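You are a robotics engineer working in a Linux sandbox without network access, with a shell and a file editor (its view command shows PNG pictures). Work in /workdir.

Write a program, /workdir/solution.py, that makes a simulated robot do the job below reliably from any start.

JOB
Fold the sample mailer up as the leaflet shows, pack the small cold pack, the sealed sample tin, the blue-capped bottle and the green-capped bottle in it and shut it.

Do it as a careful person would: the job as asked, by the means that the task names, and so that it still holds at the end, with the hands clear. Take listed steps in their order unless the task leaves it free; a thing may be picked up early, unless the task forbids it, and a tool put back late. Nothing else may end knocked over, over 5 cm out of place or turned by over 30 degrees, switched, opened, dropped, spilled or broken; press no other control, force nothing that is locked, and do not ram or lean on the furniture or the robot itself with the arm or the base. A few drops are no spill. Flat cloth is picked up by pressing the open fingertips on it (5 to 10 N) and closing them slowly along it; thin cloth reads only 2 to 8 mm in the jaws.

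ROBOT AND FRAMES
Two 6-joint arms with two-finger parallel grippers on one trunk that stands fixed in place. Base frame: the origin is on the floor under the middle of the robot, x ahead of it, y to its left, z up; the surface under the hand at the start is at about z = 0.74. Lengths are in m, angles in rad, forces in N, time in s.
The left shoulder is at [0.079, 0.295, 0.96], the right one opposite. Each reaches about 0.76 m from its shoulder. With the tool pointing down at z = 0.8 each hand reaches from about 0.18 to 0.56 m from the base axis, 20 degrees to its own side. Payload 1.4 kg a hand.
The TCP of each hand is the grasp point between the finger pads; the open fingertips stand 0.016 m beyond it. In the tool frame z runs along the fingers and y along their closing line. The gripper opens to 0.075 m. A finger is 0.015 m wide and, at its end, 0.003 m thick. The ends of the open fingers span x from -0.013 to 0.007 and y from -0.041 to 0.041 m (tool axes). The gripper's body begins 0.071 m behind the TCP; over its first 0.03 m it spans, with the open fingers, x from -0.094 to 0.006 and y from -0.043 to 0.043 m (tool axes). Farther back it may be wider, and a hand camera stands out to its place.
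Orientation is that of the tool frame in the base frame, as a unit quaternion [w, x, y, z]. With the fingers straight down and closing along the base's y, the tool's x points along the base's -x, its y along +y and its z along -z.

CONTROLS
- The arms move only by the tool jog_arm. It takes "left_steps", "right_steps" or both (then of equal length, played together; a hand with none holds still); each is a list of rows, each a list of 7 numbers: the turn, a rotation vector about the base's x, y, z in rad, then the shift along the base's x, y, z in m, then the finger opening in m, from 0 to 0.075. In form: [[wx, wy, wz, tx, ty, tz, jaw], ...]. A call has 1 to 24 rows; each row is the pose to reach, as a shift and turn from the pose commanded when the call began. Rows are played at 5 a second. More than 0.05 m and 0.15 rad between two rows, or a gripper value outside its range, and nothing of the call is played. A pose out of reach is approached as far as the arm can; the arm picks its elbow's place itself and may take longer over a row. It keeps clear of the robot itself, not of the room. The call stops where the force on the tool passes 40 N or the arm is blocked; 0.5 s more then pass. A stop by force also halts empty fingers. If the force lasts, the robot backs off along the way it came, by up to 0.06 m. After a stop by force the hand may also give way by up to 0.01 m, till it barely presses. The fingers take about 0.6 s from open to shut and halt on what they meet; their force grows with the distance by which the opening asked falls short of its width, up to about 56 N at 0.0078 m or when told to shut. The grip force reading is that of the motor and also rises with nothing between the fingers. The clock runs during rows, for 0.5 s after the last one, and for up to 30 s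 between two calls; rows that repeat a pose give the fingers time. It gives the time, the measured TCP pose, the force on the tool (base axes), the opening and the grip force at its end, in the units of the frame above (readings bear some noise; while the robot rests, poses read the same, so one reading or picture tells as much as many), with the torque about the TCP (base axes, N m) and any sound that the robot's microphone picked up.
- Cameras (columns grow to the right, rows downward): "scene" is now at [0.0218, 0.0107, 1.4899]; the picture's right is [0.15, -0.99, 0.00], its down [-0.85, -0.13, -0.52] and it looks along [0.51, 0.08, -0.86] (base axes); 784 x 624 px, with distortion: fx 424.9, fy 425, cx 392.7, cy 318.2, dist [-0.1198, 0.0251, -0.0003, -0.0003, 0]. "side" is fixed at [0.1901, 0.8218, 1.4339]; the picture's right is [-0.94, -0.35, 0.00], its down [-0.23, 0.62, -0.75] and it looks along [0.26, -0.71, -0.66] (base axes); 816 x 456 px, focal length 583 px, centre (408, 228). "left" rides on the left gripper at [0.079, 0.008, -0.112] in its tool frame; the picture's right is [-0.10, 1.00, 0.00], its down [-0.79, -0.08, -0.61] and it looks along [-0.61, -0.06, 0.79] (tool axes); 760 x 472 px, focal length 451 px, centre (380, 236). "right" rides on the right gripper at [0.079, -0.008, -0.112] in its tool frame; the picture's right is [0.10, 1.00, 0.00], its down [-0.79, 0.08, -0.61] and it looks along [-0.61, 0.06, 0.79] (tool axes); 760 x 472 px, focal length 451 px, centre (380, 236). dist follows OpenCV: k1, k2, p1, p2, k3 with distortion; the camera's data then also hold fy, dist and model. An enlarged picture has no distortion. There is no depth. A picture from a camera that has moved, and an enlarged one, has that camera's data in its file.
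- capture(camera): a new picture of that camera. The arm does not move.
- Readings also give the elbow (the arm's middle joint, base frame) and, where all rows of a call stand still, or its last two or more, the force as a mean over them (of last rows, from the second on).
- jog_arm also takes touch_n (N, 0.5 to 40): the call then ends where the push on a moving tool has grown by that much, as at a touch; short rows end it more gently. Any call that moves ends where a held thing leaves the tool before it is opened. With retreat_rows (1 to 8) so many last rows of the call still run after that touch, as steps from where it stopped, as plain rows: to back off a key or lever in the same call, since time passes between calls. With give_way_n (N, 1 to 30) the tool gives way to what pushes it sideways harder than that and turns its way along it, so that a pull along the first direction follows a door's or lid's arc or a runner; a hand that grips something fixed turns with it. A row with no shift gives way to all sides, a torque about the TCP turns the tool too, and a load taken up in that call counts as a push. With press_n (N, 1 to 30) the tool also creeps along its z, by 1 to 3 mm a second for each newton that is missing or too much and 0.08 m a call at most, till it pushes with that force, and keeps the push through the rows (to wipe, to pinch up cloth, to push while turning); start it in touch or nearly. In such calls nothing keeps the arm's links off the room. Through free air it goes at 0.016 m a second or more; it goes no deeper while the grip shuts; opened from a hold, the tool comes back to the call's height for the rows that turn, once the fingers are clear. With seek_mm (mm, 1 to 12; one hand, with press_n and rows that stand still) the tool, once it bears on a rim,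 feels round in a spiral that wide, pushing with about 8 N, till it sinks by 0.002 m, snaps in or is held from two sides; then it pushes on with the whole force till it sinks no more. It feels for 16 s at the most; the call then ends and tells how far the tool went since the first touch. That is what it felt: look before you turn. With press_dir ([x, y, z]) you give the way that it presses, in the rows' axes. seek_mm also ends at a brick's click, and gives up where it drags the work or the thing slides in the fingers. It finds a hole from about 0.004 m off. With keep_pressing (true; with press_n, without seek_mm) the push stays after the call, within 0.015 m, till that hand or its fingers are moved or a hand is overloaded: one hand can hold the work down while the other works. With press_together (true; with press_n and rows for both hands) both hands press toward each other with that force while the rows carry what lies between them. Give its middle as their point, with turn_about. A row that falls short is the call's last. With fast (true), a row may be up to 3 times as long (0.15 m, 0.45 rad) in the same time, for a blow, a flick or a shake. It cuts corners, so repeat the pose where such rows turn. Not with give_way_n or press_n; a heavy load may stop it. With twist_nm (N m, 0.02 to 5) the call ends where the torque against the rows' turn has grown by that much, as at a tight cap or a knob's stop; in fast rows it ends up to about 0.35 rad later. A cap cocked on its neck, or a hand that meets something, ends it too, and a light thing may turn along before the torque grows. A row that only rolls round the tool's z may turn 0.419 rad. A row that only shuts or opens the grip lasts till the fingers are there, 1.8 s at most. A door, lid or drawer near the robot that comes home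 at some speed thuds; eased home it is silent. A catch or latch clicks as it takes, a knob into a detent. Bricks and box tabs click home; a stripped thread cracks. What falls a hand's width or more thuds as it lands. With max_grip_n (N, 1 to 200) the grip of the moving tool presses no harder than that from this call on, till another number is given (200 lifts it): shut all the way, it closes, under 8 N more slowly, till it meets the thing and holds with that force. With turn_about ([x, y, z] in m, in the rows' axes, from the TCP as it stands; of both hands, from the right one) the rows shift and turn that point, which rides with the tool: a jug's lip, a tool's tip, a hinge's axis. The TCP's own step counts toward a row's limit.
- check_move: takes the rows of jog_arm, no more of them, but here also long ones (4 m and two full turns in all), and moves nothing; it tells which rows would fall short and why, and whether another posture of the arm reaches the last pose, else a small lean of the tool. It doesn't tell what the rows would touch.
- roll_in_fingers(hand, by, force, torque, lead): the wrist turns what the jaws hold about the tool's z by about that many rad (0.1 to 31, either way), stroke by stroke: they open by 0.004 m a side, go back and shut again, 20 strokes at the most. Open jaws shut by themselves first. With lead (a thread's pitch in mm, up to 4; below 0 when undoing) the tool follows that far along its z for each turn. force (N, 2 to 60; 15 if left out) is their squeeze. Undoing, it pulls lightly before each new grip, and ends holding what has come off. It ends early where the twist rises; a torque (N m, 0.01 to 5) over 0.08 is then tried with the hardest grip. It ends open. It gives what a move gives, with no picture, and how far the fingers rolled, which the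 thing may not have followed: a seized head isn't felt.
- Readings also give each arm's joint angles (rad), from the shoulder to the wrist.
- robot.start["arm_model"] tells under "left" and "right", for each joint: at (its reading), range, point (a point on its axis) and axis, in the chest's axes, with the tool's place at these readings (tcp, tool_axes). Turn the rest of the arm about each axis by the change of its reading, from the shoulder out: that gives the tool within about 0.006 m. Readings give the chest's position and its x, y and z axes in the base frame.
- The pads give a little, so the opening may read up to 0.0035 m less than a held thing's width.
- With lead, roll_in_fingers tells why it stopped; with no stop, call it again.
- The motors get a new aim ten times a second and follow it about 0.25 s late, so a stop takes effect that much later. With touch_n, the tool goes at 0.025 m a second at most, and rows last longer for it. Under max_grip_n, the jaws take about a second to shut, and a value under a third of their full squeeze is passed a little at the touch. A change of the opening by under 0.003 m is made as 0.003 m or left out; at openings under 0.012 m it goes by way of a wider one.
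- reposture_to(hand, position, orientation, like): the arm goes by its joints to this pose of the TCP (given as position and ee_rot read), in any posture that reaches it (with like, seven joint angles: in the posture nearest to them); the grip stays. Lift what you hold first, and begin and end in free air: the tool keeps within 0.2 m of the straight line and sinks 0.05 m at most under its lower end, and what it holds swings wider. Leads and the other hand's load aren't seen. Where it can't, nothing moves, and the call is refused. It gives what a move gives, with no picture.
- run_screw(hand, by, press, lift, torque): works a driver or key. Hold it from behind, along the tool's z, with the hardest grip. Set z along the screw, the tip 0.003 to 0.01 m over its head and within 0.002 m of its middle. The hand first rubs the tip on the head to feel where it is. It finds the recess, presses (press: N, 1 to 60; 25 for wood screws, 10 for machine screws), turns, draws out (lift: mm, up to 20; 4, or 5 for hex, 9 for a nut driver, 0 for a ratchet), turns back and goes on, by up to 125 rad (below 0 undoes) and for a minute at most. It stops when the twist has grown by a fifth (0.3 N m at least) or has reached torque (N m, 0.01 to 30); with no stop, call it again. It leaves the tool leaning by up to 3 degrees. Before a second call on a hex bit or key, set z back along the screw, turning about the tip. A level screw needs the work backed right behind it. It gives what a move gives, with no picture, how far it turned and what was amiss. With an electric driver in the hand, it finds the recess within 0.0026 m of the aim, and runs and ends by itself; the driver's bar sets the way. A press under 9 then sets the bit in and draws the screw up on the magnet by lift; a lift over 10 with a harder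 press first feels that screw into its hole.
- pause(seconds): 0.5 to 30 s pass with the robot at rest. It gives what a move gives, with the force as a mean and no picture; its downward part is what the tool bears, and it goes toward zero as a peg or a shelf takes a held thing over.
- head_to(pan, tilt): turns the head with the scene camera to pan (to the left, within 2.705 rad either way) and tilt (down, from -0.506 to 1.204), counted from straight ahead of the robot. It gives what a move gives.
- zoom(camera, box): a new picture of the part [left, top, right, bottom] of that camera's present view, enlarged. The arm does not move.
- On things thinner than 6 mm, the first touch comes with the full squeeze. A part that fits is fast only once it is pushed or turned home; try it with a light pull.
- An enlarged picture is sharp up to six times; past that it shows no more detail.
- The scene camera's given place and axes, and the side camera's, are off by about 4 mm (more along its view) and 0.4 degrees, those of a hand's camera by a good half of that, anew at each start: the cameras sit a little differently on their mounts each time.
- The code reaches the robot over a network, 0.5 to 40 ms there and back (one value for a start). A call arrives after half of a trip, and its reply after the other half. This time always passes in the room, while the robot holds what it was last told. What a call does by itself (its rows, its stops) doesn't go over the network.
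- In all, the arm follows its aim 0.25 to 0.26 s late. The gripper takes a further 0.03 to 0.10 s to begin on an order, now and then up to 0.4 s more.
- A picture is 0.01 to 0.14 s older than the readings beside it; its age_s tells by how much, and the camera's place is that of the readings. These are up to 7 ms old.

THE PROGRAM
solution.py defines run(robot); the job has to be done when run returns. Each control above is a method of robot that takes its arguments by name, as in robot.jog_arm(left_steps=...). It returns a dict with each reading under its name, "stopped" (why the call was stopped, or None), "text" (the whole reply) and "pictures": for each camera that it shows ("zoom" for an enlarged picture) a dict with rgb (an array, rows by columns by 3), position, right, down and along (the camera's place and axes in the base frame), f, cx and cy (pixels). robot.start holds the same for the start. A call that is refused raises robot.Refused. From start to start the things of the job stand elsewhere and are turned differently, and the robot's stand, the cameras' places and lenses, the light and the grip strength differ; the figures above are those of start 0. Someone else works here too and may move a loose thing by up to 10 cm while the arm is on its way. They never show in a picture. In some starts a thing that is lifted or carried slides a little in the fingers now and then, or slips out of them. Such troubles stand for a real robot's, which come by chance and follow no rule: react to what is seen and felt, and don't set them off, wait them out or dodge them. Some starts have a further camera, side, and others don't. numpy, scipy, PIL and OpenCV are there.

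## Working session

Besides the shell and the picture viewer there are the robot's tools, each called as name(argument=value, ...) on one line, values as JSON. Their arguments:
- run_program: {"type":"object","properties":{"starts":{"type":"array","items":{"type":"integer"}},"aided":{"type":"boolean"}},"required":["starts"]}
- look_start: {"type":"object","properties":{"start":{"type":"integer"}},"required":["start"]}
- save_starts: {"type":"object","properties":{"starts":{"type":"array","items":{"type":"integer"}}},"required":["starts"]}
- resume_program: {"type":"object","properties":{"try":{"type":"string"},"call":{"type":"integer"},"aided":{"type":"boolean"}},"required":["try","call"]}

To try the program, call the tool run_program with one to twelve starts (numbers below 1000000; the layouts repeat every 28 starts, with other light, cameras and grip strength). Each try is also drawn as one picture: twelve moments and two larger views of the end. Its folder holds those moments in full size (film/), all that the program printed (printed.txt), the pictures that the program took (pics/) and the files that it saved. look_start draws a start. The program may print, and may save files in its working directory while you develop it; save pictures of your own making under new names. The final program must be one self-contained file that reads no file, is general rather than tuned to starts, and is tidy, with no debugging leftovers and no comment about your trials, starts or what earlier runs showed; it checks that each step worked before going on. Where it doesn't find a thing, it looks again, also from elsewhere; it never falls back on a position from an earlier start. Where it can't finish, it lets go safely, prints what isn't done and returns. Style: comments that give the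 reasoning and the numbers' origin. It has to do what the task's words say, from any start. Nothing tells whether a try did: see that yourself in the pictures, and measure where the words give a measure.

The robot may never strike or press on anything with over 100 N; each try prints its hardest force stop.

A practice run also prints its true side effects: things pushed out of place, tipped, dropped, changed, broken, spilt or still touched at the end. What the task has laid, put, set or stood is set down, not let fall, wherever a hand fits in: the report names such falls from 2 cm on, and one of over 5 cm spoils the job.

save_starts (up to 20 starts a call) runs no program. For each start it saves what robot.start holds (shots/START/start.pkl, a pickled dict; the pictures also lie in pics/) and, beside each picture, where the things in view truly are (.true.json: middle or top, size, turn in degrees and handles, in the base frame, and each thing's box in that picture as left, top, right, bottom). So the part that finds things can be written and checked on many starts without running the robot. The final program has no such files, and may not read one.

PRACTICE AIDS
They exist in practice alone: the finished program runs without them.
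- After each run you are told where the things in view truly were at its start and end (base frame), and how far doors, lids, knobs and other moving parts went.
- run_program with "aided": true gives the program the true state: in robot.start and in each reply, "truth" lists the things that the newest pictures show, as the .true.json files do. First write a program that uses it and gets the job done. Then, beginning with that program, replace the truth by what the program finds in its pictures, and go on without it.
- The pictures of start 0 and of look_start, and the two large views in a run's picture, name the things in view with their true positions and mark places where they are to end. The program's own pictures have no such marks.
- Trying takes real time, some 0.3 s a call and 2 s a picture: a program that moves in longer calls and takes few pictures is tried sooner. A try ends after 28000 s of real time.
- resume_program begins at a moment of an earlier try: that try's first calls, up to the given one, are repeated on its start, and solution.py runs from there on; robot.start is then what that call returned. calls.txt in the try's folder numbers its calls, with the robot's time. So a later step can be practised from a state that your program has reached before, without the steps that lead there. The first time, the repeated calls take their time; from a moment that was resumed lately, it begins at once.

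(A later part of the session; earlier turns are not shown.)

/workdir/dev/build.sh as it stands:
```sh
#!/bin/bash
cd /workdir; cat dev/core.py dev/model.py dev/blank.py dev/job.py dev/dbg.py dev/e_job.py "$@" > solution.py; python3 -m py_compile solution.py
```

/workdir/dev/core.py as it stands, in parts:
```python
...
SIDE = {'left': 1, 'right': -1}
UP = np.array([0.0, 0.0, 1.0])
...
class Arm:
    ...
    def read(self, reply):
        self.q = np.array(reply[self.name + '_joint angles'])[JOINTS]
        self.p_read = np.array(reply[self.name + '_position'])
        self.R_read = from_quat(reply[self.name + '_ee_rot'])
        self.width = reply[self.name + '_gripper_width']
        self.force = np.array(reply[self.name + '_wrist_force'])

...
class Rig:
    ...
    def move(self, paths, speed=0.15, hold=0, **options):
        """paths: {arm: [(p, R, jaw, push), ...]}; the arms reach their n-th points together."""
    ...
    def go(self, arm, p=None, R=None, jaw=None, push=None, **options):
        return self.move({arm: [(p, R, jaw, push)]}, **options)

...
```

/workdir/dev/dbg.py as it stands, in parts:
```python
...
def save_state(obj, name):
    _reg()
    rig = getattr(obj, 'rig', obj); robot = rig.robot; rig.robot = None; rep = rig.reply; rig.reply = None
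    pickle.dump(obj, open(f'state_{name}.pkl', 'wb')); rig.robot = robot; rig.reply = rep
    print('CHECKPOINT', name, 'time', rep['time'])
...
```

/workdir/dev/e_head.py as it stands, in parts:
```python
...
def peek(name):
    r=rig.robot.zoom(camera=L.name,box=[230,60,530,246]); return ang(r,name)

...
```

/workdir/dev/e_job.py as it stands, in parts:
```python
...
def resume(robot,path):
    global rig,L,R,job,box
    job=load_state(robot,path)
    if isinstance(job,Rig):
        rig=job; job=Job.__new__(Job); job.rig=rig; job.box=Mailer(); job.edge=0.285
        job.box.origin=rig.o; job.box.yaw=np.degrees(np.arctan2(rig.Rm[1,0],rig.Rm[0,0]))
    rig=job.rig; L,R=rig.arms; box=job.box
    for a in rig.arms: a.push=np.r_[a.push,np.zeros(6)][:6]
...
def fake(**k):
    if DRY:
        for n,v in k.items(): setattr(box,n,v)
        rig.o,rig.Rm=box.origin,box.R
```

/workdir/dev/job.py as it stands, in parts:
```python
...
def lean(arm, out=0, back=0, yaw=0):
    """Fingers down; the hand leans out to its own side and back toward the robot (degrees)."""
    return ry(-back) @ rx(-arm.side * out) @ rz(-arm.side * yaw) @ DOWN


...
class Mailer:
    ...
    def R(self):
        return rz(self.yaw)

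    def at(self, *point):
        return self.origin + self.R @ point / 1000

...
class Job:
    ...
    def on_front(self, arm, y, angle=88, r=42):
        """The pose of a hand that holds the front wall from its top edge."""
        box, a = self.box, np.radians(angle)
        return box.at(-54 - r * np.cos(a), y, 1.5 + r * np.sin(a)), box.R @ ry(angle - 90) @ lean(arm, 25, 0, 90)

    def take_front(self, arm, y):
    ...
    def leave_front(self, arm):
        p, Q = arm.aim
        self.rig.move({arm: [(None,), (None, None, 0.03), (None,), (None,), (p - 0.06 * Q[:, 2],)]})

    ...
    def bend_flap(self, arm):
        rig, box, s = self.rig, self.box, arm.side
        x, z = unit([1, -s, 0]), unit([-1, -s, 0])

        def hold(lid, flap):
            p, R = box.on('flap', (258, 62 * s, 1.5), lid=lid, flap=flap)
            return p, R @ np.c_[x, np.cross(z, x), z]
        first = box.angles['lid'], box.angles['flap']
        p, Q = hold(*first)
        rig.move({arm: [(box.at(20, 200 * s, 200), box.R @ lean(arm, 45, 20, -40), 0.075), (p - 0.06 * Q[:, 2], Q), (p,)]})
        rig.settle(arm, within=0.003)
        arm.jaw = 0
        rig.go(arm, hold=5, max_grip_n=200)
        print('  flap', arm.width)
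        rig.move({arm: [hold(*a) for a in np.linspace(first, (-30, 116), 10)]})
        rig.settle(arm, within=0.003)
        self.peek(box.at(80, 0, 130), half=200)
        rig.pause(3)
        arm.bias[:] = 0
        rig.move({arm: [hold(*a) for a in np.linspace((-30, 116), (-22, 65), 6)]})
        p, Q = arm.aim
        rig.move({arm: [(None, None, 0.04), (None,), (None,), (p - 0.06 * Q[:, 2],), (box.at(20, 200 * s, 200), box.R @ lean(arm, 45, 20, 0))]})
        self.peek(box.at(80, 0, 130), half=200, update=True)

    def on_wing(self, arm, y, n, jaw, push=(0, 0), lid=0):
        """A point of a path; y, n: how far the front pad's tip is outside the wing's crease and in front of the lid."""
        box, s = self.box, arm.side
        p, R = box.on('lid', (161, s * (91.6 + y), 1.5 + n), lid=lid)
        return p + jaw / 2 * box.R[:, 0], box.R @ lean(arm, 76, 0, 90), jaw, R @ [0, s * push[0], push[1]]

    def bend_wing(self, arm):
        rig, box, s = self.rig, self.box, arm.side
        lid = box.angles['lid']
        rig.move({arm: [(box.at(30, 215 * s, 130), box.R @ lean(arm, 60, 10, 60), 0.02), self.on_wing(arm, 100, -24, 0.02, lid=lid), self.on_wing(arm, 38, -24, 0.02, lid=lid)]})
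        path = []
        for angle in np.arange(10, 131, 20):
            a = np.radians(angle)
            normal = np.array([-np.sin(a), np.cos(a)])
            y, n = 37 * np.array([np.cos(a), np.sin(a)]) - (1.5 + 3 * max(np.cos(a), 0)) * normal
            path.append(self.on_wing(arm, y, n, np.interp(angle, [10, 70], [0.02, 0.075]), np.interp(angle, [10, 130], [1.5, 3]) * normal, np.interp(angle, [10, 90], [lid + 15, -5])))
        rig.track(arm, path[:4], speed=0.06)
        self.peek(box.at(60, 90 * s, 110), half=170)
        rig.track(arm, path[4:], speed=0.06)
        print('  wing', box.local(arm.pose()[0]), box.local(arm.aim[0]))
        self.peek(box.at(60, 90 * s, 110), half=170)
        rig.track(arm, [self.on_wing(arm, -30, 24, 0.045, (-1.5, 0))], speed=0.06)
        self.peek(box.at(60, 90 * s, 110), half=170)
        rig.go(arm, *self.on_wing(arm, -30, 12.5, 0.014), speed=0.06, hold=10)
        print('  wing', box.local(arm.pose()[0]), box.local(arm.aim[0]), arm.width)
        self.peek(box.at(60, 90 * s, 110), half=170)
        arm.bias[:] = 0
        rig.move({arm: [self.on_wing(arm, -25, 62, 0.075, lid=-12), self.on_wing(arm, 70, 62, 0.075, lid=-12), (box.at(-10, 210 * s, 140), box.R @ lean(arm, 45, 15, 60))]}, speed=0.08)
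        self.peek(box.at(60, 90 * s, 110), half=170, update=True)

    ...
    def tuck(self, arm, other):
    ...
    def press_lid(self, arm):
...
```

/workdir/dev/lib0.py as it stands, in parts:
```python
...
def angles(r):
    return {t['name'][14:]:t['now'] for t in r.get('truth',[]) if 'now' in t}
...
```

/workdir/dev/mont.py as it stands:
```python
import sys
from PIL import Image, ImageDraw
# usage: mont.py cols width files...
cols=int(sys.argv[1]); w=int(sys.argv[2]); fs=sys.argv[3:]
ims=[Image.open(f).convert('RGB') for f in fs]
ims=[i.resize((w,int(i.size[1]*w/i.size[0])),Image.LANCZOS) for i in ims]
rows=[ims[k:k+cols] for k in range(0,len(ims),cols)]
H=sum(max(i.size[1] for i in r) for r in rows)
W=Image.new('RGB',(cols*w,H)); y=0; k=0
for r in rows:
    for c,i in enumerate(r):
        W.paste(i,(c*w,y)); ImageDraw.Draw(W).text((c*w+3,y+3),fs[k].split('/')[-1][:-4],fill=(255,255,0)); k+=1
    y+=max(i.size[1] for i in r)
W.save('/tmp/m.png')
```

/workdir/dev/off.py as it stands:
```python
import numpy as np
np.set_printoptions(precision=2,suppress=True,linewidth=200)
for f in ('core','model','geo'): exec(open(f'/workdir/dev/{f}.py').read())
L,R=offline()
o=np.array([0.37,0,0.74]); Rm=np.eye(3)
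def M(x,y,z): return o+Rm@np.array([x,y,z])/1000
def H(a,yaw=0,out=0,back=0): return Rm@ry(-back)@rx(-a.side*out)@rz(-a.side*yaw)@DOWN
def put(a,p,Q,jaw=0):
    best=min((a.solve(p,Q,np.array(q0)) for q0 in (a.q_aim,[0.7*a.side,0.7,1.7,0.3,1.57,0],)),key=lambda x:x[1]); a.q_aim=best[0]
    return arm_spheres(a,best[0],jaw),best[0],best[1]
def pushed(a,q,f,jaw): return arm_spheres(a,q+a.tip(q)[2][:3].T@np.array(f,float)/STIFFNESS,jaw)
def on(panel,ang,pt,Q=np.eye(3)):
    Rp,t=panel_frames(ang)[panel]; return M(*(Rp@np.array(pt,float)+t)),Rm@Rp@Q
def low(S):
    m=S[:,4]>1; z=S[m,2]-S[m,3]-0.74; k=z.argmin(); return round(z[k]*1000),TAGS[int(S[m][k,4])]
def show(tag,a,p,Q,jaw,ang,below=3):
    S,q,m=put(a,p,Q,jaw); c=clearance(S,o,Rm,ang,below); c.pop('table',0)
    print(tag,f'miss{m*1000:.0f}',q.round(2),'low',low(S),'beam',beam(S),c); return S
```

resume_program(try="runs/061_start0", call=391, aided=true)

```text
start 0: the program ran to its end; ended at 813 s after 101 calls; force stops 0; side effects: none; picture: runs/062_start0/film.png
truly, at the start (base frame, m): sample mailer middle [0.434, 0.024, 0.741], turned -102.0 degrees; small cold pack middle [0.553, -0.292, 0.749], turned -42.0 degrees; sample mailer inside top [0.438, 0.023, 0.743], turned -102.0 degrees; sealed sample tin middle [0.346, -0.294, 0.751], turned 144.0 degrees; blue-capped bottle middle [0.389, 0.423, 0.753], turned -12.0 degrees; green-capped bottle middle [0.626, 0.329, 0.753], turned -111.0 degrees; sample mailer right front ear middle [0.324, -0.079, 0.741], turned to -0.0 degrees (shut 90.0, open 0.0); sample mailer left front ear middle [0.377, 0.163, 0.741], turned to -0.0 degrees (shut 90.0, open 0.0); sample mailer right outer wall middle [0.405, -0.109, 0.741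], turned to -0.0 degrees (shut 90.0, open 0.0); sample mailer right wall top middle [0.397, -0.144, 0.741], turned to 0.0 degrees (shut 90.0, open 0.0); sample mailer right inner wall middle [0.39, -0.179, 0.741], turned to 0.0 degrees (shut 90.0, open 0.0); sample mailer front wall middle [0.35, 0.042, 0.741], turned to 0.0 degrees (shut 90.0, open 0.0); sample mailer left wall top middle [0.47, 0.192, 0.741], turned to 0.0 degrees (shut 90.0, open 0.0); sample mailer left outer wall middle [0.463, 0.157, 0.741], turned to -0.0 degrees (shut 90.0, open 0.0); sample mailer left inner wall middle [0.478, 0.226, 0.741], turned to 0.0 degrees (shut 90.0, open 0.0); sample mailer right back ear middle [0.49, -0.115, 0.741], turned to 0.0 degrees (shut 90.0, open 0.0)
truly, at the end (base frame, m): sample mailer middle [0.435, -0.005, 0.741], turned -90.0 degrees; small cold pack middle [0.444, -0.031, 0.752], turned -2.0 degrees; sample mailer inside top [0.439, -0.005, 0.743], turned -90.0 degrees; sealed sample tin middle [0.448, 0.018, 0.754], turned 138.0 degrees; blue-capped bottle middle [0.437, -0.07, 0.756], turned 0.0 degrees; green-capped bottle middle [0.445, 0.067, 0.756], turned 178.0 degrees; sample mailer left lid wing middle [0.512, 0.111, 0.854], turned to 0.2 degrees (shut 90.0, open 0.0); sample mailer left wall top middle [0.435, 0.095, 0.807], turned to 87.0 degrees (shut 90.0, open 0.0); sample mailer right wall top middle [0.435, -0.105, 0.807], turned to 85.2 degrees (shut 90.0, open 0.0); sample mailer right lid wing middle [0.513, -0.121, 0.854], turned to -0.9 degrees (shut 90.0, open 0.0); sample mailer left outer wall middle [0.435, 0.099, 0.774], turned to 89.6 degrees (shut 90.0, open 0.0); sample mailer right outer wall middle [0.435, -0.109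, 0.774], turned to 89.6 degrees (shut 90.0, open 0.0); sample mailer right front ear middle [0.405, -0.105, 0.773], turned to 89.5 degrees (shut 90.0, open 0.0); sample mailer left front ear middle [0.405, 0.095, 0.773], turned to 89.5 degrees (shut 90.0, open 0.0); sample mailer left inner wall middle [0.435, 0.091, 0.775], turned to 92.4 degrees (shut 90.0, open 0.0); sample mailer right inner wall middle [0.435, -0.101, 0.775], turned to 94.1 degrees (shut 90.0, open 0.0)
truly, parts that move: sample mailer right front ear turns from 90 (shut) to 0 (open) degrees: -0 at the start, -0 to 90 on the way, 89.5 at the end; sample mailer left front ear turns from 90 (shut) to 0 (open) degrees: -0 at the start, -0 to 89.5 on the way, 89.5 at the end; sample mailer right outer wall turns from 90 (shut) to 0 (open) degrees: -0 at the start, -0 to 90.4 on the way, 89.6 at the end; sample mailer right wall top turns from 90 (shut) to 0 (open) degrees: 0 at the start, 0 to 99.5 on the way, 85.2 at the end; sample mailer right inner wall turns from 90 (shut) to 0 (open) degrees: 0 at the start, -0.1 to 110.7 on the way, 94.1 at the end; sample mailer front wall turns from 90 (shut) to 0 (open) degrees: 0 at the start, 0 to 89.4 on the way, 89.4 at the end; sample mailer left wall top turns from 90 (shut) to 0 (open) degrees: 0 at the start, 0 to 87 on the way, 87 at the end; sample mailer left outer wall turns from 90 (shut) to 0 (open) degrees: -0 at the start, -0 to 89.6 on the way, 89.6 at the end
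  hold [ -7.102  -98.1068  63.3443] [ 0.3  0.2 21.8]
   truth  [0.429, -0.006, 0.741] y0.0 t0 BW=89 FW=89 LWT=87 lid=-21 RBE=90 RFE=90 RIW=94 RLW=-1 ROW=90 RWT=85
  grasp cold pack -42 -42 22 0
  picked 0.0497 [-1.2807 -0.5901 -1.999 ]
  placed [ 10.2591 -23.1337  13.7393] 0.0497 [-3.3 -2.6  0.2]
   truth  [0.434, -0.005, 0.741] y0.0 t0 LFE=90 LOW=90 LWT=87 RBE=90 RFE=90 RIW=94 RLW=-1 ROW=90 RWT=85
   items [('small ', [10.0, -25.0, 12.0], -1.0, 0), ('sealed', [-88.0, -289.0, 11.0], 144.0, 0), ('blue-c', [-45.0, 428.0, 13.0], -12.0, 0), ('green-', [192.0, 334.0, 13.0], -111.0, 0)]
  grasp tin 1 0 22 0
  picked 0.0486 [ 1.1177 -1.0294  0.144 ]
  placed [11.1803 29.4943 15.2925] 0.0486 [-1.3 -0.7  0.3]
   truth  [0.434, -0.005, 0.741] y0.0 t0 LFE=90 LOW=90 LWT=87 RBE=90 RFE=90 RIW=94 RLW=-1 ROW=90 RWT=85
   items [('small ', [10.0, -27.0, 12.0], 1.0, 0), ('sealed', [9.0, 30.0, 14.0], 143.0, 0), ('blue-c', [-45.0, 428.0, 13.0], -12.0, 0), ('green-', [192.0, 334.0, 13.0], -111.0, 0)]
  grasp blue -12 -12 22 0
  picked 0.0257 [ 0.5668  0.3583 -1.8395]
  placed [ 12.0556 -71.7845  17.0825] 0.0257 [-1.4 -0.5  1.6]
   truth  [0.435, -0.005, 0.741] y0.0 t0 LFE=90 LIW=92 LOW=90 LWT=87 RFE=90 RIW=94 RLW=-1 ROW=90 RWT=85
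   items [('small ', [9.0, -20.0, 12.0], -3.0, 0), ('sealed', [9.0, 31.0, 14.0], 143.0, 0), ('blue-c', [2.0, -65.0, 16.0], 0.0, 0), ('green-', [191.0, 334.0, 13.0], -111.0, 0)]
  grasp green 59 -111 30 -8.0
  picked 0.0257 [ 0.9366 -1.3059  0.7536]
  placed [ 9.3982 72.3121 14.7745] 0.0257 [-0.8  1.3  2. ]
   truth  [0.435, -0.005, 0.741] y0.0 t0 LFE=90 LIW=92 LOW=90 LWT=87 RFE=90 RIW=94 RLW=-1 ROW=90 RWT=85
   items [('small ', [9.0, -26.0, 12.0], -2.0, 0), ('sealed', [13.0, 23.0, 14.0], 138.0, 0), ('blue-c', [2.0, -65.0, 16.0], 0.0, 0), ('green-', [10.0, 72.0, 16.0], 178.0, 0)]
CHECKPOINT packed time 813.3
```

```bash
cd /workdir; tail -1 runs/062_start0/calls.txt; python3 dev/mont.py 3 560 $(ls runs/062_start0/pics/*_left.png runs/062_start0/pics/*_right.png | tail -4) $(ls runs/062_start0/pics/*zoom.png | tail -2)
cat > dev/x.py <<'EOF'
@guard
def run(robot):
    resume(robot,'/workdir/runs/062_start0/state_packed.pkl')
    print(box.angles)
    rig.go(R,box.at(-54,-70,140),job.on_front(R,-40)[1])
    job.take_front(R,-40); rig.go(R,push=-12*UP)
    job.peek(box.at(80,0,130),half=200,update=True)
    fake(angles=dict(box.angles,lid=-21,flap=22))
    job.bend_flap(L)
    save_state(job,'flap')
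    job.bend_wing(L)
    save_state(job,'wing1')
EOF
dev/build.sh dev/x.py && python3 dev/dry.py | grep "miss [lr]\|Error\|dry\|DRY\|FAIL\|flap'"
```

```text
492 813.4 s zoom
{'front wall': 89.2, 'back wall': 89.3, 'lid': -21.0, 'flap': 20.7, 'left front ear': 89.5, 'left back ear': 89.5, 'left outer wall': 89.6, 'left wall top': 87.0, 'left inner wall': 92.4, 'left wing': 0.2, 'right front ear': 89.5, 'right back ear': 89.5, 'right outer wall': 89.6, 'right wall top': 85.2, 'right inner wall': 94.1, 'right wing': -0.9}
  miss left 0.032 [ 0.03  1.1   1.05  0.99  0.26 -1.51]
dry time 56 calls 29
```

View /tmp/m.png

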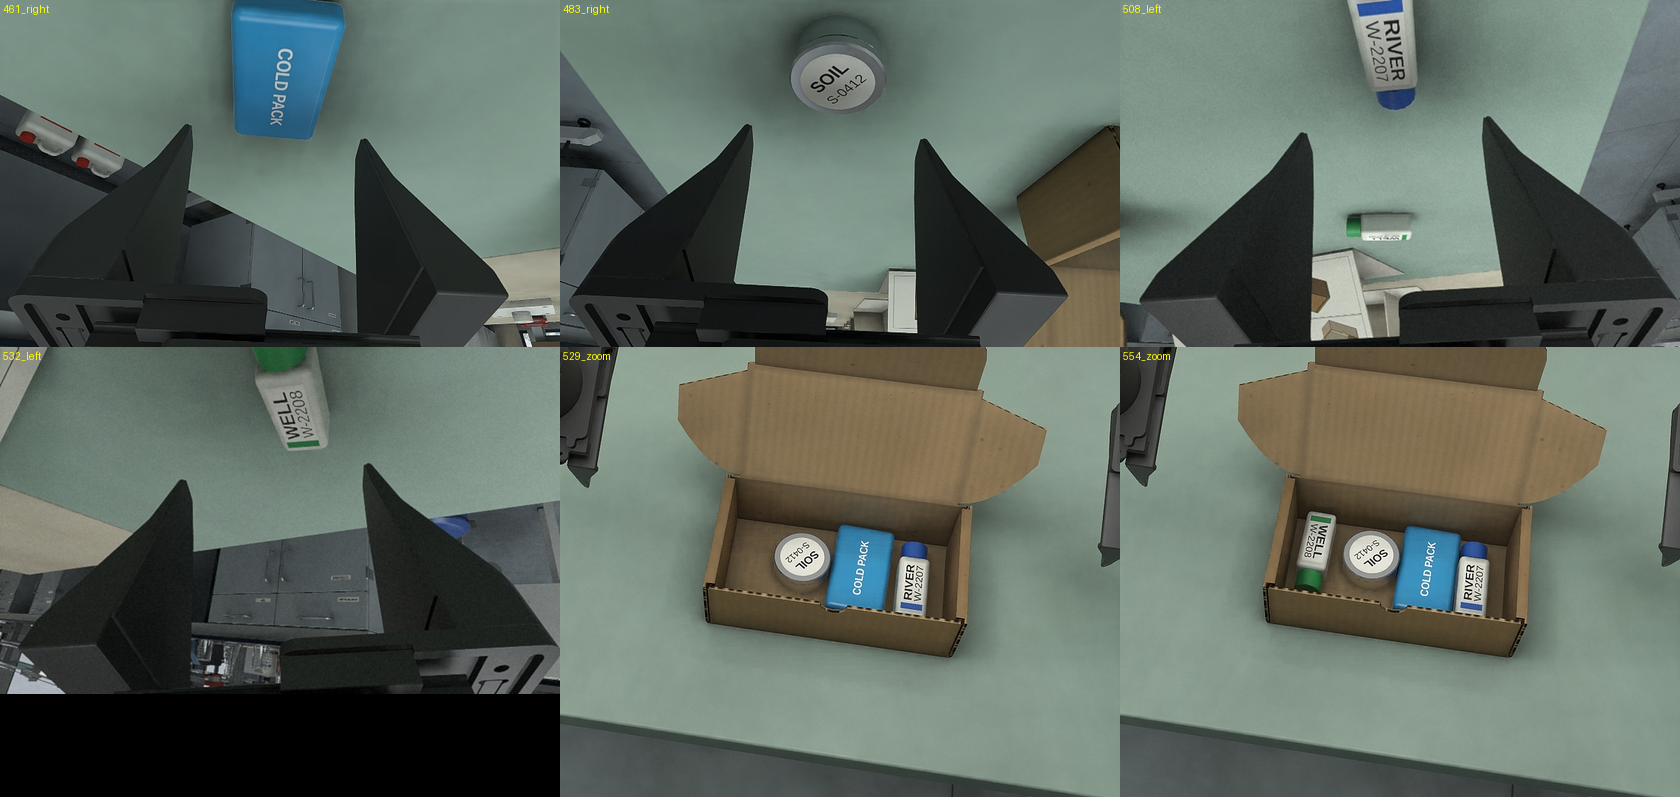

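```bash
cd /workdir && cat > /tmp/q.py <<'EOF'
exec(open('/workdir/dev/off.py').read())
exec(open('/workdir/dev/job.py').read())
base={'front wall':88,'back wall':88}
for n in SIDE: base.update({n+' front ear':90,n+' back ear':90,n+' outer wall':90,n+' wall top':88,n+' inner wall':92})
job=Job.__new__(Job); box=job.box=Mailer(); box.angles.update(base,flap=65)
for x0 in (0.40,0.435,0.46):
  o=box.origin=np.array([x0,0,0.74])
  for al in (76,68,60):
    print('x0',x0,al)
    for y,n,jaw,lid,w in ((100,-24,.02,-21,0),(38,-24,.02,-21,0),(14,32,.075,-8,70),(-25,30,.075,-5,130),(-30,12.5,.014,0,165),(70,62,.075,-12,95)):
        p,Q,_,_=job.on_wing(L,y,n,jaw,lid=lid)
        show(f'  {y} {n}',L,p,lean(L,al,0,90),jaw,dict(box.angles,lid=lid,**{'left wing':w}),4)
EOF
python3 /tmp/q.py
```

```text
x0 0.4 76
  100 -24 miss2 [-0.13  1.03  1.2   1.32  0.28 -2.  ] low (28, 'cam') beam 213 {}
  38 -24 miss0 [ 0.01  0.89  1.46  0.76  0.24 -1.53] low (27, 'cam') beam 228 {'left wing': (0, 'finger')}
  14 32 miss0 [ 0.07  0.7   1.76  0.42  0.25 -1.3 ] low (44, 'cam') beam 233 {'left wing': (-2, 'tip')}
  -25 30 miss0 [ 0.16  0.67  1.86  0.04  0.29 -0.98] low (43, 'cam') beam 224 {'left wing': (-1, 'tip')}
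  -30 12.5 miss0 [ 0.18  0.63  1.96 -0.08  0.3  -0.92] low (40, 'cam') beam 215 {'lid': (-2, 'finger'), 'flap': (4, 'finger'), 'left wing': (-2, 'finger')}
  70 62 miss0 [-0.07  0.72  1.67  1.03  0.25 -1.86] low (53, 'cam') beam 229 {}
x0 0.4 68
  100 -24 miss0 [-0.1   0.94  1.28  1.17  0.4  -1.83] low (49, 'cam') beam 223 {}
  38 -24 miss0 [ 0.04  0.83  1.47  0.74  0.39 -1.46] low (49, 'cam') beam 233 {'left wing': (-3, 'finger')}
  14 32 miss0 [ 0.1   0.66  1.72  0.52  0.4  -1.31] low (66, 'cam') beam 240 {'left wing': (-3, 'tip')}
  -25 30 miss0 [ 0.19  0.64  1.78  0.28  0.43 -1.09] low (65, 'cam') beam 234 {'left wing': (-2, 'tip')}
  -30 12.5 miss0 [ 0.22  0.6   1.88  0.18  0.44 -1.04] low (62, 'cam') beam 228 {'lid': (-2, 'finger'), 'flap': (-1, 'finger'), 'left wing': (-2, 'finger')}
  70 62 miss0 [-0.04  0.62  1.72  0.88  0.39 -1.67] low (75, 'cam') beam 229 {}
x0 0.4 60
  100 -24 miss0 [-0.06  0.86  1.34  1.05  0.53 -1.69] low (71, 'cam') beam 231 {}
  38 -24 miss0 [ 0.08  0.79  1.46  0.76  0.53 -1.42] low (71, 'cam') beam 237 {'left wing': (-4, 'finger')}
  14 32 miss0 [ 0.14  0.62  1.68  0.6   0.54 -1.29] low (89, 'cam') beam 245 {'left wing': (-3, 'tip')}
  -25 30 miss0 [ 0.23  0.62  1.71  0.43  0.57 -1.13] low (87, 'cam') beam 242 {'flap': (-1, 'finger'), 'left wing': (-3, 'tip')}
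  -30 12.5 miss0 [ 0.26  0.57  1.81  0.35  0.58 -1.09] low (84, 'cam') beam 237 {'lid': (-2, 'finger'), 'flap': (-5, 'finger'), 'left wing': (-2, 'finger')}
  70 62 miss0 [ 0.01  0.56  1.74  0.83  0.52 -1.56] low (98, 'cam') beam 229 {}
x0 0.435 76
  100 -24 miss1 [-0.12  1.2   0.87  1.48  0.27 -1.99] low (27, 'cam') beam 196 {}
  38 -24 miss0 [ 0.01  1.03  1.19  0.89  0.24 -1.54] low (27, 'cam') beam 215 {'left wing': (0, 'finger')}
  14 32 miss0 [ 0.06  0.81  1.54  0.54  0.25 -1.32] low (44, 'cam') beam 234 {'left wing': (-2, 'tip')}
  -25 30 miss0 [ 0.15  0.78  1.65  0.17  0.29 -1.01] low (43, 'cam') beam 231 {'left wing': (-1, 'tip')}
  -30 12.5 miss0 [ 0.17  0.73  1.76  0.06  0.3  -0.96] low (40, 'cam') beam 227 {'lid': (-2, 'finger'), 'flap': (4, 'finger'), 'left wing': (-2, 'finger')}
  70 62 miss0 [-0.07  0.83  1.46  1.11  0.25 -1.84] low (53, 'cam') beam 233 {}
x0 0.435 68
  100 -24 miss0 [-0.09  1.09  0.98  1.3   0.39 -1.81] low (49, 'cam') beam 207 {}
  38 -24 miss0 [ 0.04  0.97  1.21  0.87  0.39 -1.47] low (49, 'cam') beam 220 {'left wing': (-3, 'finger')}
  14 32 miss0 [ 0.09  0.78  1.5   0.63  0.39 -1.33] low (66, 'cam') beam 238 {'left wing': (-3, 'tip')}
  -25 30 miss0 [ 0.18  0.76  1.56  0.4   0.42 -1.12] low (65, 'cam') beam 237 {'left wing': (-2, 'tip')}
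  -30 12.5 miss0 [ 0.2   0.71  1.68  0.31  0.43 -1.08] low (62, 'cam') beam 236 {'lid': (-2, 'finger'), 'flap': (-1, 'finger'), 'left wing': (-2, 'finger')}
  70 62 miss0 [-0.03  0.74  1.52  0.96  0.39 -1.66] low (75, 'cam') beam 242 {}
x0 0.435 60
  100 -24 miss0 [-0.06  1.01  1.05  1.18  0.53 -1.69] low (71, 'cam') beam 216 {}
  38 -24 miss0 [ 0.07  0.93  1.19  0.89  0.53 -1.43] low (71, 'cam') beam 223 {'left wing': (-4, 'finger')}
  14 32 miss0 [ 0.13  0.75  1.46  0.71  0.54 -1.31] low (89, 'cam') beam 241 {'left wing': (-3, 'tip')}
  -25 30 miss0 [ 0.22  0.75  1.49  0.55  0.56 -1.16] low (87, 'cam') beam 240 {'flap': (-1, 'finger'), 'left wing': (-3, 'tip')}
  -30 12.5 miss0 [ 0.24  0.69  1.6   0.47  0.57 -1.12] low (84, 'cam') beam 241 {'lid': (-2, 'finger'), 'flap': (-5, 'finger'), 'left wing': (-2, 'finger')}
  70 62 miss0 [ 0.01  0.68  1.53  0.91  0.52 -1.56] low (98, 'cam') beam 247 {}
x0 0.46 76
  100 -24 miss35 [-0.11  1.28  0.7   1.48  0.27 -1.9 ] low (29, 'cam') beam 189 {}
  38 -24 miss0 [ 0.01  1.15  0.95  1.01  0.24 -1.54] low (27, 'cam') beam 203 {'left wing': (0, 'finger')}
  14 32 miss0 [ 0.06  0.9   1.37  0.64  0.25 -1.33] low (44, 'cam') beam 227 {'left wing': (-2, 'tip')}
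  -25 30 miss0 [ 0.14  0.86  1.48  0.28  0.28 -1.04] low (43, 'cam') beam 230 {'left wing': (-1, 'tip')}
  -30 12.5 miss0 [ 0.16  0.81  1.61  0.16  0.29 -0.99] low (40, 'cam') beam 231 {'lid': (-2, 'finger'), 'flap': (4, 'finger'), 'left wing': (-2, 'finger')}
  70 62 miss0 [-0.06  0.92  1.29  1.18  0.25 -1.82] low (53, 'cam') beam 225 {}
x0 0.46 68
  100 -24 miss0 [-0.09  1.26  0.65  1.45  0.39 -1.8 ] low (49, 'cam') beam 191 {}
  38 -24 miss0 [ 0.04  1.09  0.97  0.99  0.39 -1.48] low (49, 'cam') beam 208 {'left wing': (-3, 'finger')}
  14 32 miss0 [ 0.09  0.87  1.33  0.73  0.39 -1.34] low (66, 'cam') beam 229 {'left wing': (-3, 'tip')}
  -25 30 miss0 [ 0.17  0.85  1.39  0.5   0.42 -1.14] low (65, 'cam') beam 230 {'left wing': (-2, 'tip')}
  -30 12.5 miss0 [ 0.19  0.79  1.52  0.4   0.43 -1.1 ] low (62, 'cam') beam 235 {'lid': (-2, 'finger'), 'flap': (-1, 'finger'), 'left wing': (-2, 'finger')}
  70 62 miss0 [-0.03  0.83  1.35  1.03  0.39 -1.66] low (75, 'cam') beam 233 {}
x0 0.46 60
  100 -24 miss0 [-0.05  1.16  0.76  1.31  0.53 -1.68] low (71, 'cam') beam 201 {}
  38 -24 miss0 [ 0.07  1.06  0.95  1.01  0.53 -1.44] low (71, 'cam') beam 211 {'left wing': (-4, 'finger')}
  14 32 miss0 [ 0.12  0.85  1.28  0.8   0.54 -1.33] low (89, 'cam') beam 231 {'left wing': (-3, 'tip')}
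  -25 30 miss0 [ 0.2   0.84  1.31  0.65  0.56 -1.18] low (87, 'cam') beam 231 {'flap': (-1, 'finger'), 'left wing': (-3, 'tip')}
  -30 12.5 miss0 [ 0.22  0.78  1.44  0.56  0.56 -1.15] low (84, 'cam') beam 236 {'lid': (-2, 'finger'), 'flap': (-5, 'finger'), 'left wing': (-2, 'finger')}
  70 62 miss0 [ 0.01  0.78  1.37  0.99  0.52 -1.56] low (98, 'cam') beam 239 {}
```

```bash
cd /workdir && python3 - <<'EOF'
s=open('dev/job.py').read()
s=s.replace("box.R @ lean(arm, 76, 0, 90), jaw","box.R @ lean(arm, np.interp(y, [-20, 30], [75, 66]), 0, 90), jaw")
s=s.replace("self.on_wing(arm, 100, -24, 0.02, lid=lid), self.on_wing(arm, 38, -24","self.on_wing(arm, 95, 10, 0.02, lid=lid), self.on_wing(arm, 80, -26, 0.02, lid=lid), self.on_wing(arm, 38, -26")
open('dev/job.py','w').write(s)
EOF
dev/build.sh dev/x.py && python3 dev/dry.py | grep "miss [lr]\|Error\|dry\|DRY\|FAIL"
```

```text
dry time 56 calls 29
```

resume_program(try="runs/062_start0", call=492, aided=true)

```text
start 0: the program ran to its end; ended at 867 s after 32 calls; force stops 0; side effects: ml box front is still touched; picture: runs/063_start0/film.png
truly, at the start (base frame, m): sample mailer middle [0.434, 0.024, 0.741], turned -102.0 degrees; small cold pack middle [0.553, -0.292, 0.749], turned -42.0 degrees; sample mailer inside top [0.438, 0.023, 0.743], turned -102.0 degrees; sealed sample tin middle [0.346, -0.294, 0.751], turned 144.0 degrees; blue-capped bottle middle [0.389, 0.423, 0.753], turned -12.0 degrees; green-capped bottle middle [0.626, 0.329, 0.753], turned -111.0 degrees; sample mailer right front ear middle [0.324, -0.079, 0.741], turned to -0.0 degrees (shut 90.0, open 0.0); sample mailer left front ear middle [0.377, 0.163, 0.741], turned to -0.0 degrees (shut 90.0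, open 0.0); sample mailer right outer wall middle [0.405, -0.109, 0.741], turned to -0.0 degrees (shut 90.0, open 0.0); sample mailer right wall top middle [0.397, -0.144, 0.741], turned to 0.0 degrees (shut 90.0, open 0.0); sample mailer right inner wall middle [0.39, -0.179, 0.741], turned to 0.0 degrees (shut 90.0, open 0.0); sample mailer front wall middle [0.35, 0.042, 0.741], turned to 0.0 degrees (shut 90.0, open 0.0); sample mailer left wall top middle [0.47, 0.192, 0.741], turned to 0.0 degrees (shut 90.0, open 0.0); sample mailer left outer wall middle [0.463, 0.157, 0.741], turned to -0.0 degrees (shut 90.0, open 0.0); sample mailer left inner wall middle [0.478, 0.226, 0.741], turned to 0.0 degrees (shut 90.0, open 0.0); sample mailer right back ear middle [0.49, -0.115, 0.741], turned to 0.0 degrees (shut 90.0, open 0.0)
truly, at the end (base frame, m): sample mailer middle [0.435, -0.006, 0.742], turned -91.0 degrees; small cold pack middle [0.444, -0.032, 0.752], turned -3.0 degrees; sample mailer inside top [0.439, -0.006, 0.743], turned -91.0 degrees; sealed sample tin middle [0.448, 0.018, 0.754], turned 138.0 degrees; blue-capped bottle middle [0.437, -0.071, 0.756], turned -1.0 degrees; green-capped bottle middle [0.446, 0.067, 0.756], turned 178.0 degrees; sample mailer front wall middle [0.38, -0.005, 0.774], turned to 88.4 degrees (shut 90.0, open 0.0); sample mailer right front ear middle [0.403, -0.105, 0.773], turned to 89.5 degrees (shut 90.0, open 0.0); sample mailer right wall top middle [0.434, -0.106, 0.807], turned to 85.3 degrees (shut 90.0, open 0.0); sample mailer right inner wall middle [0.434, -0.102, 0.775], turned to 94.0 degrees (shut 90.0, open 0.0); sample mailer right outer wall middle [0.434, -0.109, 0.774], turned to 89.6 degrees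 (shut 90.0, open 0.0); sample mailer right back ear middle [0.464, -0.106, 0.772], turned to 89.5 degrees (shut 90.0, open 0.0); sample mailer back wall middle [0.489, -0.006, 0.774], turned to 90.9 degrees (shut 90.0, open 0.0); sample mailer left lid wing middle [0.479, 0.087, 0.863], turned to 88.3 degrees (shut 90.0, open 0.0); sample mailer lid middle [0.501, -0.006, 0.857], turned to -15.8 degrees (shut 90.0, open 0.0); sample mailer left wall top middle [0.436, 0.095, 0.807], turned to 86.9 degrees (shut 90.0, open 0.0)
truly, parts that move: sample mailer right front ear turns from 90 (shut) to 0 (open) degrees: -0 at the start, -0 to 89.5 on the way, 89.5 at the end; sample mailer left front ear turns from 90 (shut) to 0 (open) degrees: -0 at the start, -0 to 89.5 on the way, 89.5 at the end; sample mailer right outer wall turns from 90 (shut) to 0 (open) degrees: -0 at the start, -0 to 89.6 on the way, 89.6 at the end; sample mailer right wall top turns from 90 (shut) to 0 (open) degrees: 0 at the start, 0 to 85.3 on the way, 85.3 at the end; sample mailer right inner wall turns from 90 (shut) to 0 (open) degrees: 0 at the start, 0 to 98.9 on the way, 94 at the end; sample mailer front wall turns from 90 (shut) to 0 (open) degrees: 0 at the start, 0 to 90.7 on the way, 88.4 at the end; sample mailer left wall top turns from 90 (shut) to 0 (open) degrees: 0 at the start, 0 to 87 on the way, 86.9 at the end; sample mailer left outer wall turns from 90 (shut) to 0 (open) degrees: -0 at the start, -0 to 89.6 on the way, 89.6 at the end
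{'front wall': 89.2, 'back wall': 89.3, 'lid': -21.0, 'flap': 20.7, 'left front ear': 89.5, 'left back ear': 89.5, 'left outer wall': 89.6, 'left wall top': 87.0, 'left inner wall': 92.4, 'left wing': 0.2, 'right front ear': 89.5, 'right back ear': 89.5, 'right outer wall': 89.6, 'right wall top': 85.2, 'right inner wall': 94.1, 'right wing': -0.9}
  pinch 0.0027
   truth  [0.435, -0.005, 0.742] y0.0 t0 BW=89 FW=89 LWT=87 lid=-25 RBE=90 RFE=90 RIW=94 ROW=90 RWT=85
  miss left 0.042 [0.17 1.15 0.52 1.47 0.8  1.78]
  flap 0.0019
   truth  [0.435, -0.005, 0.741] y0.0 t0 FW=88 LWT=87 lid=-26 RBE=90 RFE=90 RIW=94 ROW=90 RWT=85 TF=112
   truth  [0.435, -0.005, 0.742] y0.0 t0 BW=90 FW=88 lid=-19 RBE=90 RFE=90 RIW=94 RLW=-1 ROW=90 RWT=85
CHECKPOINT flap time 847.6
   truth  [0.435, -0.005, 0.743] y0.0 t1 FW=89 LIW=92 LLW=78 LOW=90 LWT=87 RBE=90 RFE=90 RIW=94 ROW=90 RWT=85
  wing [ 67.8802  69.0612 110.6473] [ 66.7634  68.9659 111.0684]
   truth  [0.435, -0.005, 0.741] y0.0 t0 FW=88 LIW=92 LLW=121 LWT=87 lid=-21 RBE=90 RFE=90 RIW=94 ROW=90 RWT=85
   truth  [0.435, -0.005, 0.742] y-1.0 t0 FW=88 LIW=92 LLW=129 LOW=90 LWT=87 lid=-17 RFE=90 RIW=94 ROW=90 RWT=85
  wing [ 52.737   65.9215 107.0723] [ 49.2473  61.6    108.5847] 0.0143
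   truth  [0.435, -0.006, 0.742] y-1.0 t0 FW=88 LIW=92 LLW=160 LOW=90 LWT=87 lid=-7 RFE=90 RIW=94 ROW=90 RWT=85
   truth  [0.435, -0.006, 0.742] y-1.0 t0 BW=91 FW=88 LLW=88 LWT=87 lid=-16 RBE=90 RFE=90 RIW=94 ROW=90 RWT=85
CHECKPOINT wing1 time 866.7
```

```bash
cd /workdir; tail -1 runs/063_start0/calls.txt; python3 - <<'EOF'
s=open('dev/job.py').read()
s=s.replace("rig.go(arm, *self.on_wing(arm, -30, 12.5, 0.014), speed=0.06, hold=10)","rig.go(arm, *self.on_wing(arm, -30, 11, 0.0125, (-1.5, 0)), speed=0.06, hold=20)")
s=s.replace("box.R @ lean(arm, 45, 20, -40), 0.075), (p - 0.06 * Q[:, 2], Q), (p,)]})","box.R @ lean(arm, 45, 20, -40), 0.075), (p + box.R @ [0, 0.06 * s, 0], Q), (p,)]})")
open('dev/job.py','w').write(s)
EOF
cat > dev/x.py <<'EOF'
@guard
def run(robot):
    resume(robot,'/workdir/runs/063_start0/state_wing1.pkl')
    job.leave_front(R)
    rig.move({R:[(box.at(-30,-200,150),box.R@lean(R,45,15,60))],L:[(box.at(-54,75,140),job.on_front(L,40)[1])]})
    job.take_front(L,40); rig.go(L,push=-12*UP)
    job.peek(box.at(80,0,130),half=200,update=True)
    job.bend_wing(R)
    job.leave_front(L)
    rig.go(L,box.at(-20,200,140),box.R@lean(L,40,10,80))
    job.peek(box.at(40,0,100),half=130,cam='scene',update=True)
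    job.peek(box.at(40,0,100),half=200,update=True)
    print(box.angles)
    save_state(job,'wings')
    fake(angles=dict(box.angles,lid=-16,flap=62))
    job.tuck(R,L)
    save_state(job,'tucked')
    job.press_lid(R)
    save_state(job,'shut')
EOF
dev/build.sh dev/x.py && python3 dev/dry.py | grep "miss [lr]\|Error\|dry\|DRY\|FAIL"
```

```text
524 866.7 s zoom
dry time 89 calls 38
```

resume_program(try="runs/063_start0", call=524, aided=true)

```text
start 0: the program ran to its end; ended at 956 s after 52 calls; force stops 0; side effects: none; picture: runs/064_start0/film.png
truly, at the start (base frame, m): sample mailer middle [0.434, 0.024, 0.741], turned -102.0 degrees; small cold pack middle [0.553, -0.292, 0.749], turned -42.0 degrees; sample mailer inside top [0.438, 0.023, 0.743], turned -102.0 degrees; sealed sample tin middle [0.346, -0.294, 0.751], turned 144.0 degrees; blue-capped bottle middle [0.389, 0.423, 0.753], turned -12.0 degrees; green-capped bottle middle [0.626, 0.329, 0.753], turned -111.0 degrees; sample mailer right front ear middle [0.324, -0.079, 0.741], turned to -0.0 degrees (shut 90.0, open 0.0); sample mailer left front ear middle [0.377, 0.163, 0.741], turned to -0.0 degrees (shut 90.0, open 0.0); sample mailer right outer wall middle [0.405, -0.109, 0.741], turned to -0.0 degrees (shut 90.0, open 0.0); sample mailer right wall top middle [0.397, -0.144, 0.741], turned to 0.0 degrees (shut 90.0, open 0.0); sample mailer right inner wall middle [0.39, -0.179, 0.741], turned to 0.0 degrees (shut 90.0, open 0.0); sample mailer front wall middle [0.35, 0.042, 0.741], turned to 0.0 degrees (shut 90.0, open 0.0); sample mailer left wall top middle [0.47, 0.192, 0.741], turned to 0.0 degrees (shut 90.0, open 0.0); sample mailer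 left outer wall middle [0.463, 0.157, 0.741], turned to -0.0 degrees (shut 90.0, open 0.0); sample mailer left inner wall middle [0.478, 0.226, 0.741], turned to 0.0 degrees (shut 90.0, open 0.0); sample mailer right back ear middle [0.49, -0.115, 0.741], turned to 0.0 degrees (shut 90.0, open 0.0)
truly, at the end (base frame, m): sample mailer middle [0.425, -0.009, 0.741], turned -86.0 degrees; small cold pack middle [0.436, -0.035, 0.752], turned 2.0 degrees; sample mailer inside top [0.429, -0.009, 0.743], turned -86.0 degrees; sealed sample tin middle [0.438, 0.016, 0.754], turned 143.0 degrees; blue-capped bottle middle [0.433, -0.074, 0.756], turned 5.0 degrees; green-capped bottle middle [0.432, 0.065, 0.756], turned -177.0 degrees; sample mailer tuck flap middle [0.429, -0.009, 0.916], turned to 64.2 degrees (shut 90.0, open 0.0); sample mailer front wall middle [0.371, -0.013, 0.774], turned to 89.2 degrees (shut 90.0, open 0.0); sample mailer lid middle [0.468, -0.006, 0.858], turned to 12.1 degrees (shut 90.0, open 0.0); sample mailer right lid wing middle [0.452, -0.098, 0.853], turned to 94.6 degrees (shut 90.0, open 0.0); sample mailer left lid wing middle [0.438, 0.085, 0.853], turned to 88.1 degrees (shut 90.0, open 0.0); sample mailer right wall top middle [0.433, -0.109, 0.807], turned to 85.4 degrees (shut 90.0, open 0.0); sample mailer right inner wall middle [0.433, -0.105, 0.775], turned to 93.9 degrees (shut 90.0, open 0.0); sample mailer right outer wall middle [0.433, -0.112, 0.774], turned to 89.6 degrees (shut 90.0, open 0.0); sample mailer back wall middle [0.479, -0.005, 0.774], turned to 90.0 degrees (shut 90.0, open 0.0); sample mailer left wall top middle [0.418, 0.091, 0.807], turned to 86.8 degrees (shut 90.0, open 0.0)
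truly, parts that move: sample mailer right front ear turns from 90 (shut) to 0 (open) degrees: -0 at the start, -0 to 89.5 on the way, 89.5 at the end; sample mailer left front ear turns from 90 (shut) to 0 (open) degrees: -0 at the start, -0 to 89.5 on the way, 89.5 at the end; sample mailer right outer wall turns from 90 (shut) to 0 (open) degrees: -0 at the start, -0 to 89.6 on the way, 89.6 at the end; sample mailer right wall top turns from 90 (shut) to 0 (open) degrees: 0 at the start, 0 to 85.4 on the way, 85.4 at the end; sample mailer right inner wall turns from 90 (shut) to 0 (open) degrees: 0 at the start, 0 to 94.1 on the way, 93.9 at the end; sample mailer front wall turns from 90 (shut) to 0 (open) degrees: 0 at the start, 0 to 90.7 on the way, 89.2 at the end; sample mailer left wall top turns from 90 (shut) to 0 (open) degrees: 0 at the start, 0 to 87 on the way, 86.8 at the end; sample mailer left outer wall turns from 90 (shut) to 0 (open) degrees: -0 at the start, -0 to 89.6 on the way, 89.6 at the end
 ROW=90 RWT=85
   truth  [0.434, -0.006, 0.742] y-1.0 t0 FW=89 LIW=92 LOW=90 LWT=87 lid=-14 RBE=90 RIW=94 RLW=130 ROW=90 RWT=85
  wing [ 49.8514 -64.0398 104.4186] [ 47.7571 -61.6    108.336 ] 0.0111
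   truth  [0.434, -0.006, 0.742] y-1.0 t0 FW=89 LIW=92 LOW=90 LWT=87 lid=-4 RBE=90 RIW=94 RLW=164 ROW=90 RWT=85
   truth  [0.434, -0.006, 0.742] y-1.0 t0 BW=91 FW=89 LIW=92 LLW=88 LOW=90 LWT=87 lid=-12 RFE=90 RLW=95 RWT=85
   truth  [0.434, -0.006, 0.741] y-1.0 t0 LFE=90 LIW=92 LLW=88 LOW=90 LWT=87 RFE=90 RIW=94 RLW=95 ROW=90 RWT=85
   truth  [0.434, -0.006, 0.741] y-1.0 t0 LIW=92 LLW=88 LOW=90 LWT=87 RFE=90 RIW=94 RLW=95 ROW=90 RWT=85 TF=61
{'front wall': 88.8, 'back wall': 91.0, 'lid': -12.4, 'flap': 60.6, 'left front ear': 89.5, 'left back ear': 89.5, 'left outer wall': 89.6, 'left wall top': 86.8, 'left inner wall': 92.5, 'left wing': 88.2, 'right front ear': 89.5, 'right back ear': 89.5, 'right outer wall': 89.6, 'right wall top': 85.4, 'right inner wall': 93.9, 'right wing': 94.7}
CHECKPOINT wings time 900.6
  tuck [-23.1038  -3.1728 163.231 ] [-22.198   -0.     164.6822]
   truth  [0.434, -0.006, 0.741] y-1.0 t0 BW=91 FW=89 LIW=92 LLW=88 LOW=90 LWT=87 lid=17 RLW=95 RWT=85 TF=82
  tuck [-46.093    0.3345 119.9401] [-52.5302  -0.     116.8839]
   truth  [0.434, -0.006, 0.741] y-1.0 t0 BW=91 FW=89 LLW=88 LWT=87 lid=32 RFE=90 RIW=94 RLW=95 RWT=85 TF=101
  tuck [-45.7831  -0.222  104.5442] [-51.8869   0.     100.6938]
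   truth  [0.434, -0.006, 0.741] y-1.0 t0 BW=91 FW=89 LIW=92 LLW=88 lid=36 RIW=94 RLW=95 ROW=90 RWT=85 TF=109
  tuck [-45.8454  -3.7643  85.5586] [-48.8413  -0.      88.3162]
   truth  [0.422, -0.007, 0.741] y3.0 t0 BW=91 FW=89 LLW=88 lid=14 RBE=90 RFE=90 RIW=94 RLW=95 RWT=85 TF=64
  tuck [-39.7834   3.8208  85.7773] [-47.3129   0.      78.3772]
   truth  [0.422, -0.007, 0.741] y3.0 t0 BW=91 FW=89 LLW=88 LWT=87 lid=14 RBE=90 RIW=94 RLW=95 RWT=85 TF=64
  tuck [-43.2155   2.8436  73.8787] [-48.0484   0.      67.8377]
   truth  [0.422, -0.007, 0.741] y3.0 t0 BW=91 FW=89 LLW=88 LWT=87 lid=14 RBE=90 RFE=90 RLW=95 RWT=85 TF=64
   truth  [0.421, -0.007, 0.741] y3.0 t0 FW=89 LIW=92 LLW=88 LOW=90 LWT=87 lid=12 RFE=90 RLW=95 RWT=85 TF=64
CHECKPOINT tucked time 923.3
  lid [-48.0813 -16.3232  45.6968] [0.2 0.7 5.5]
   truth  [0.426, -0.009, 0.741] y4.0 t0 BW=90 FW=89 LLW=88 lid=23 RFE=90 RIW=94 RLW=95 ROW=90 RWT=85 TF=102
   truth  [0.425, -0.009, 0.741] y4.0 t0 BW=90 FW=89 LLW=88 lid=12 RFE=90 RIW=94 RLW=95 ROW=90 RWT=85 TF=64
CHECKPOINT shut time 955.8
```

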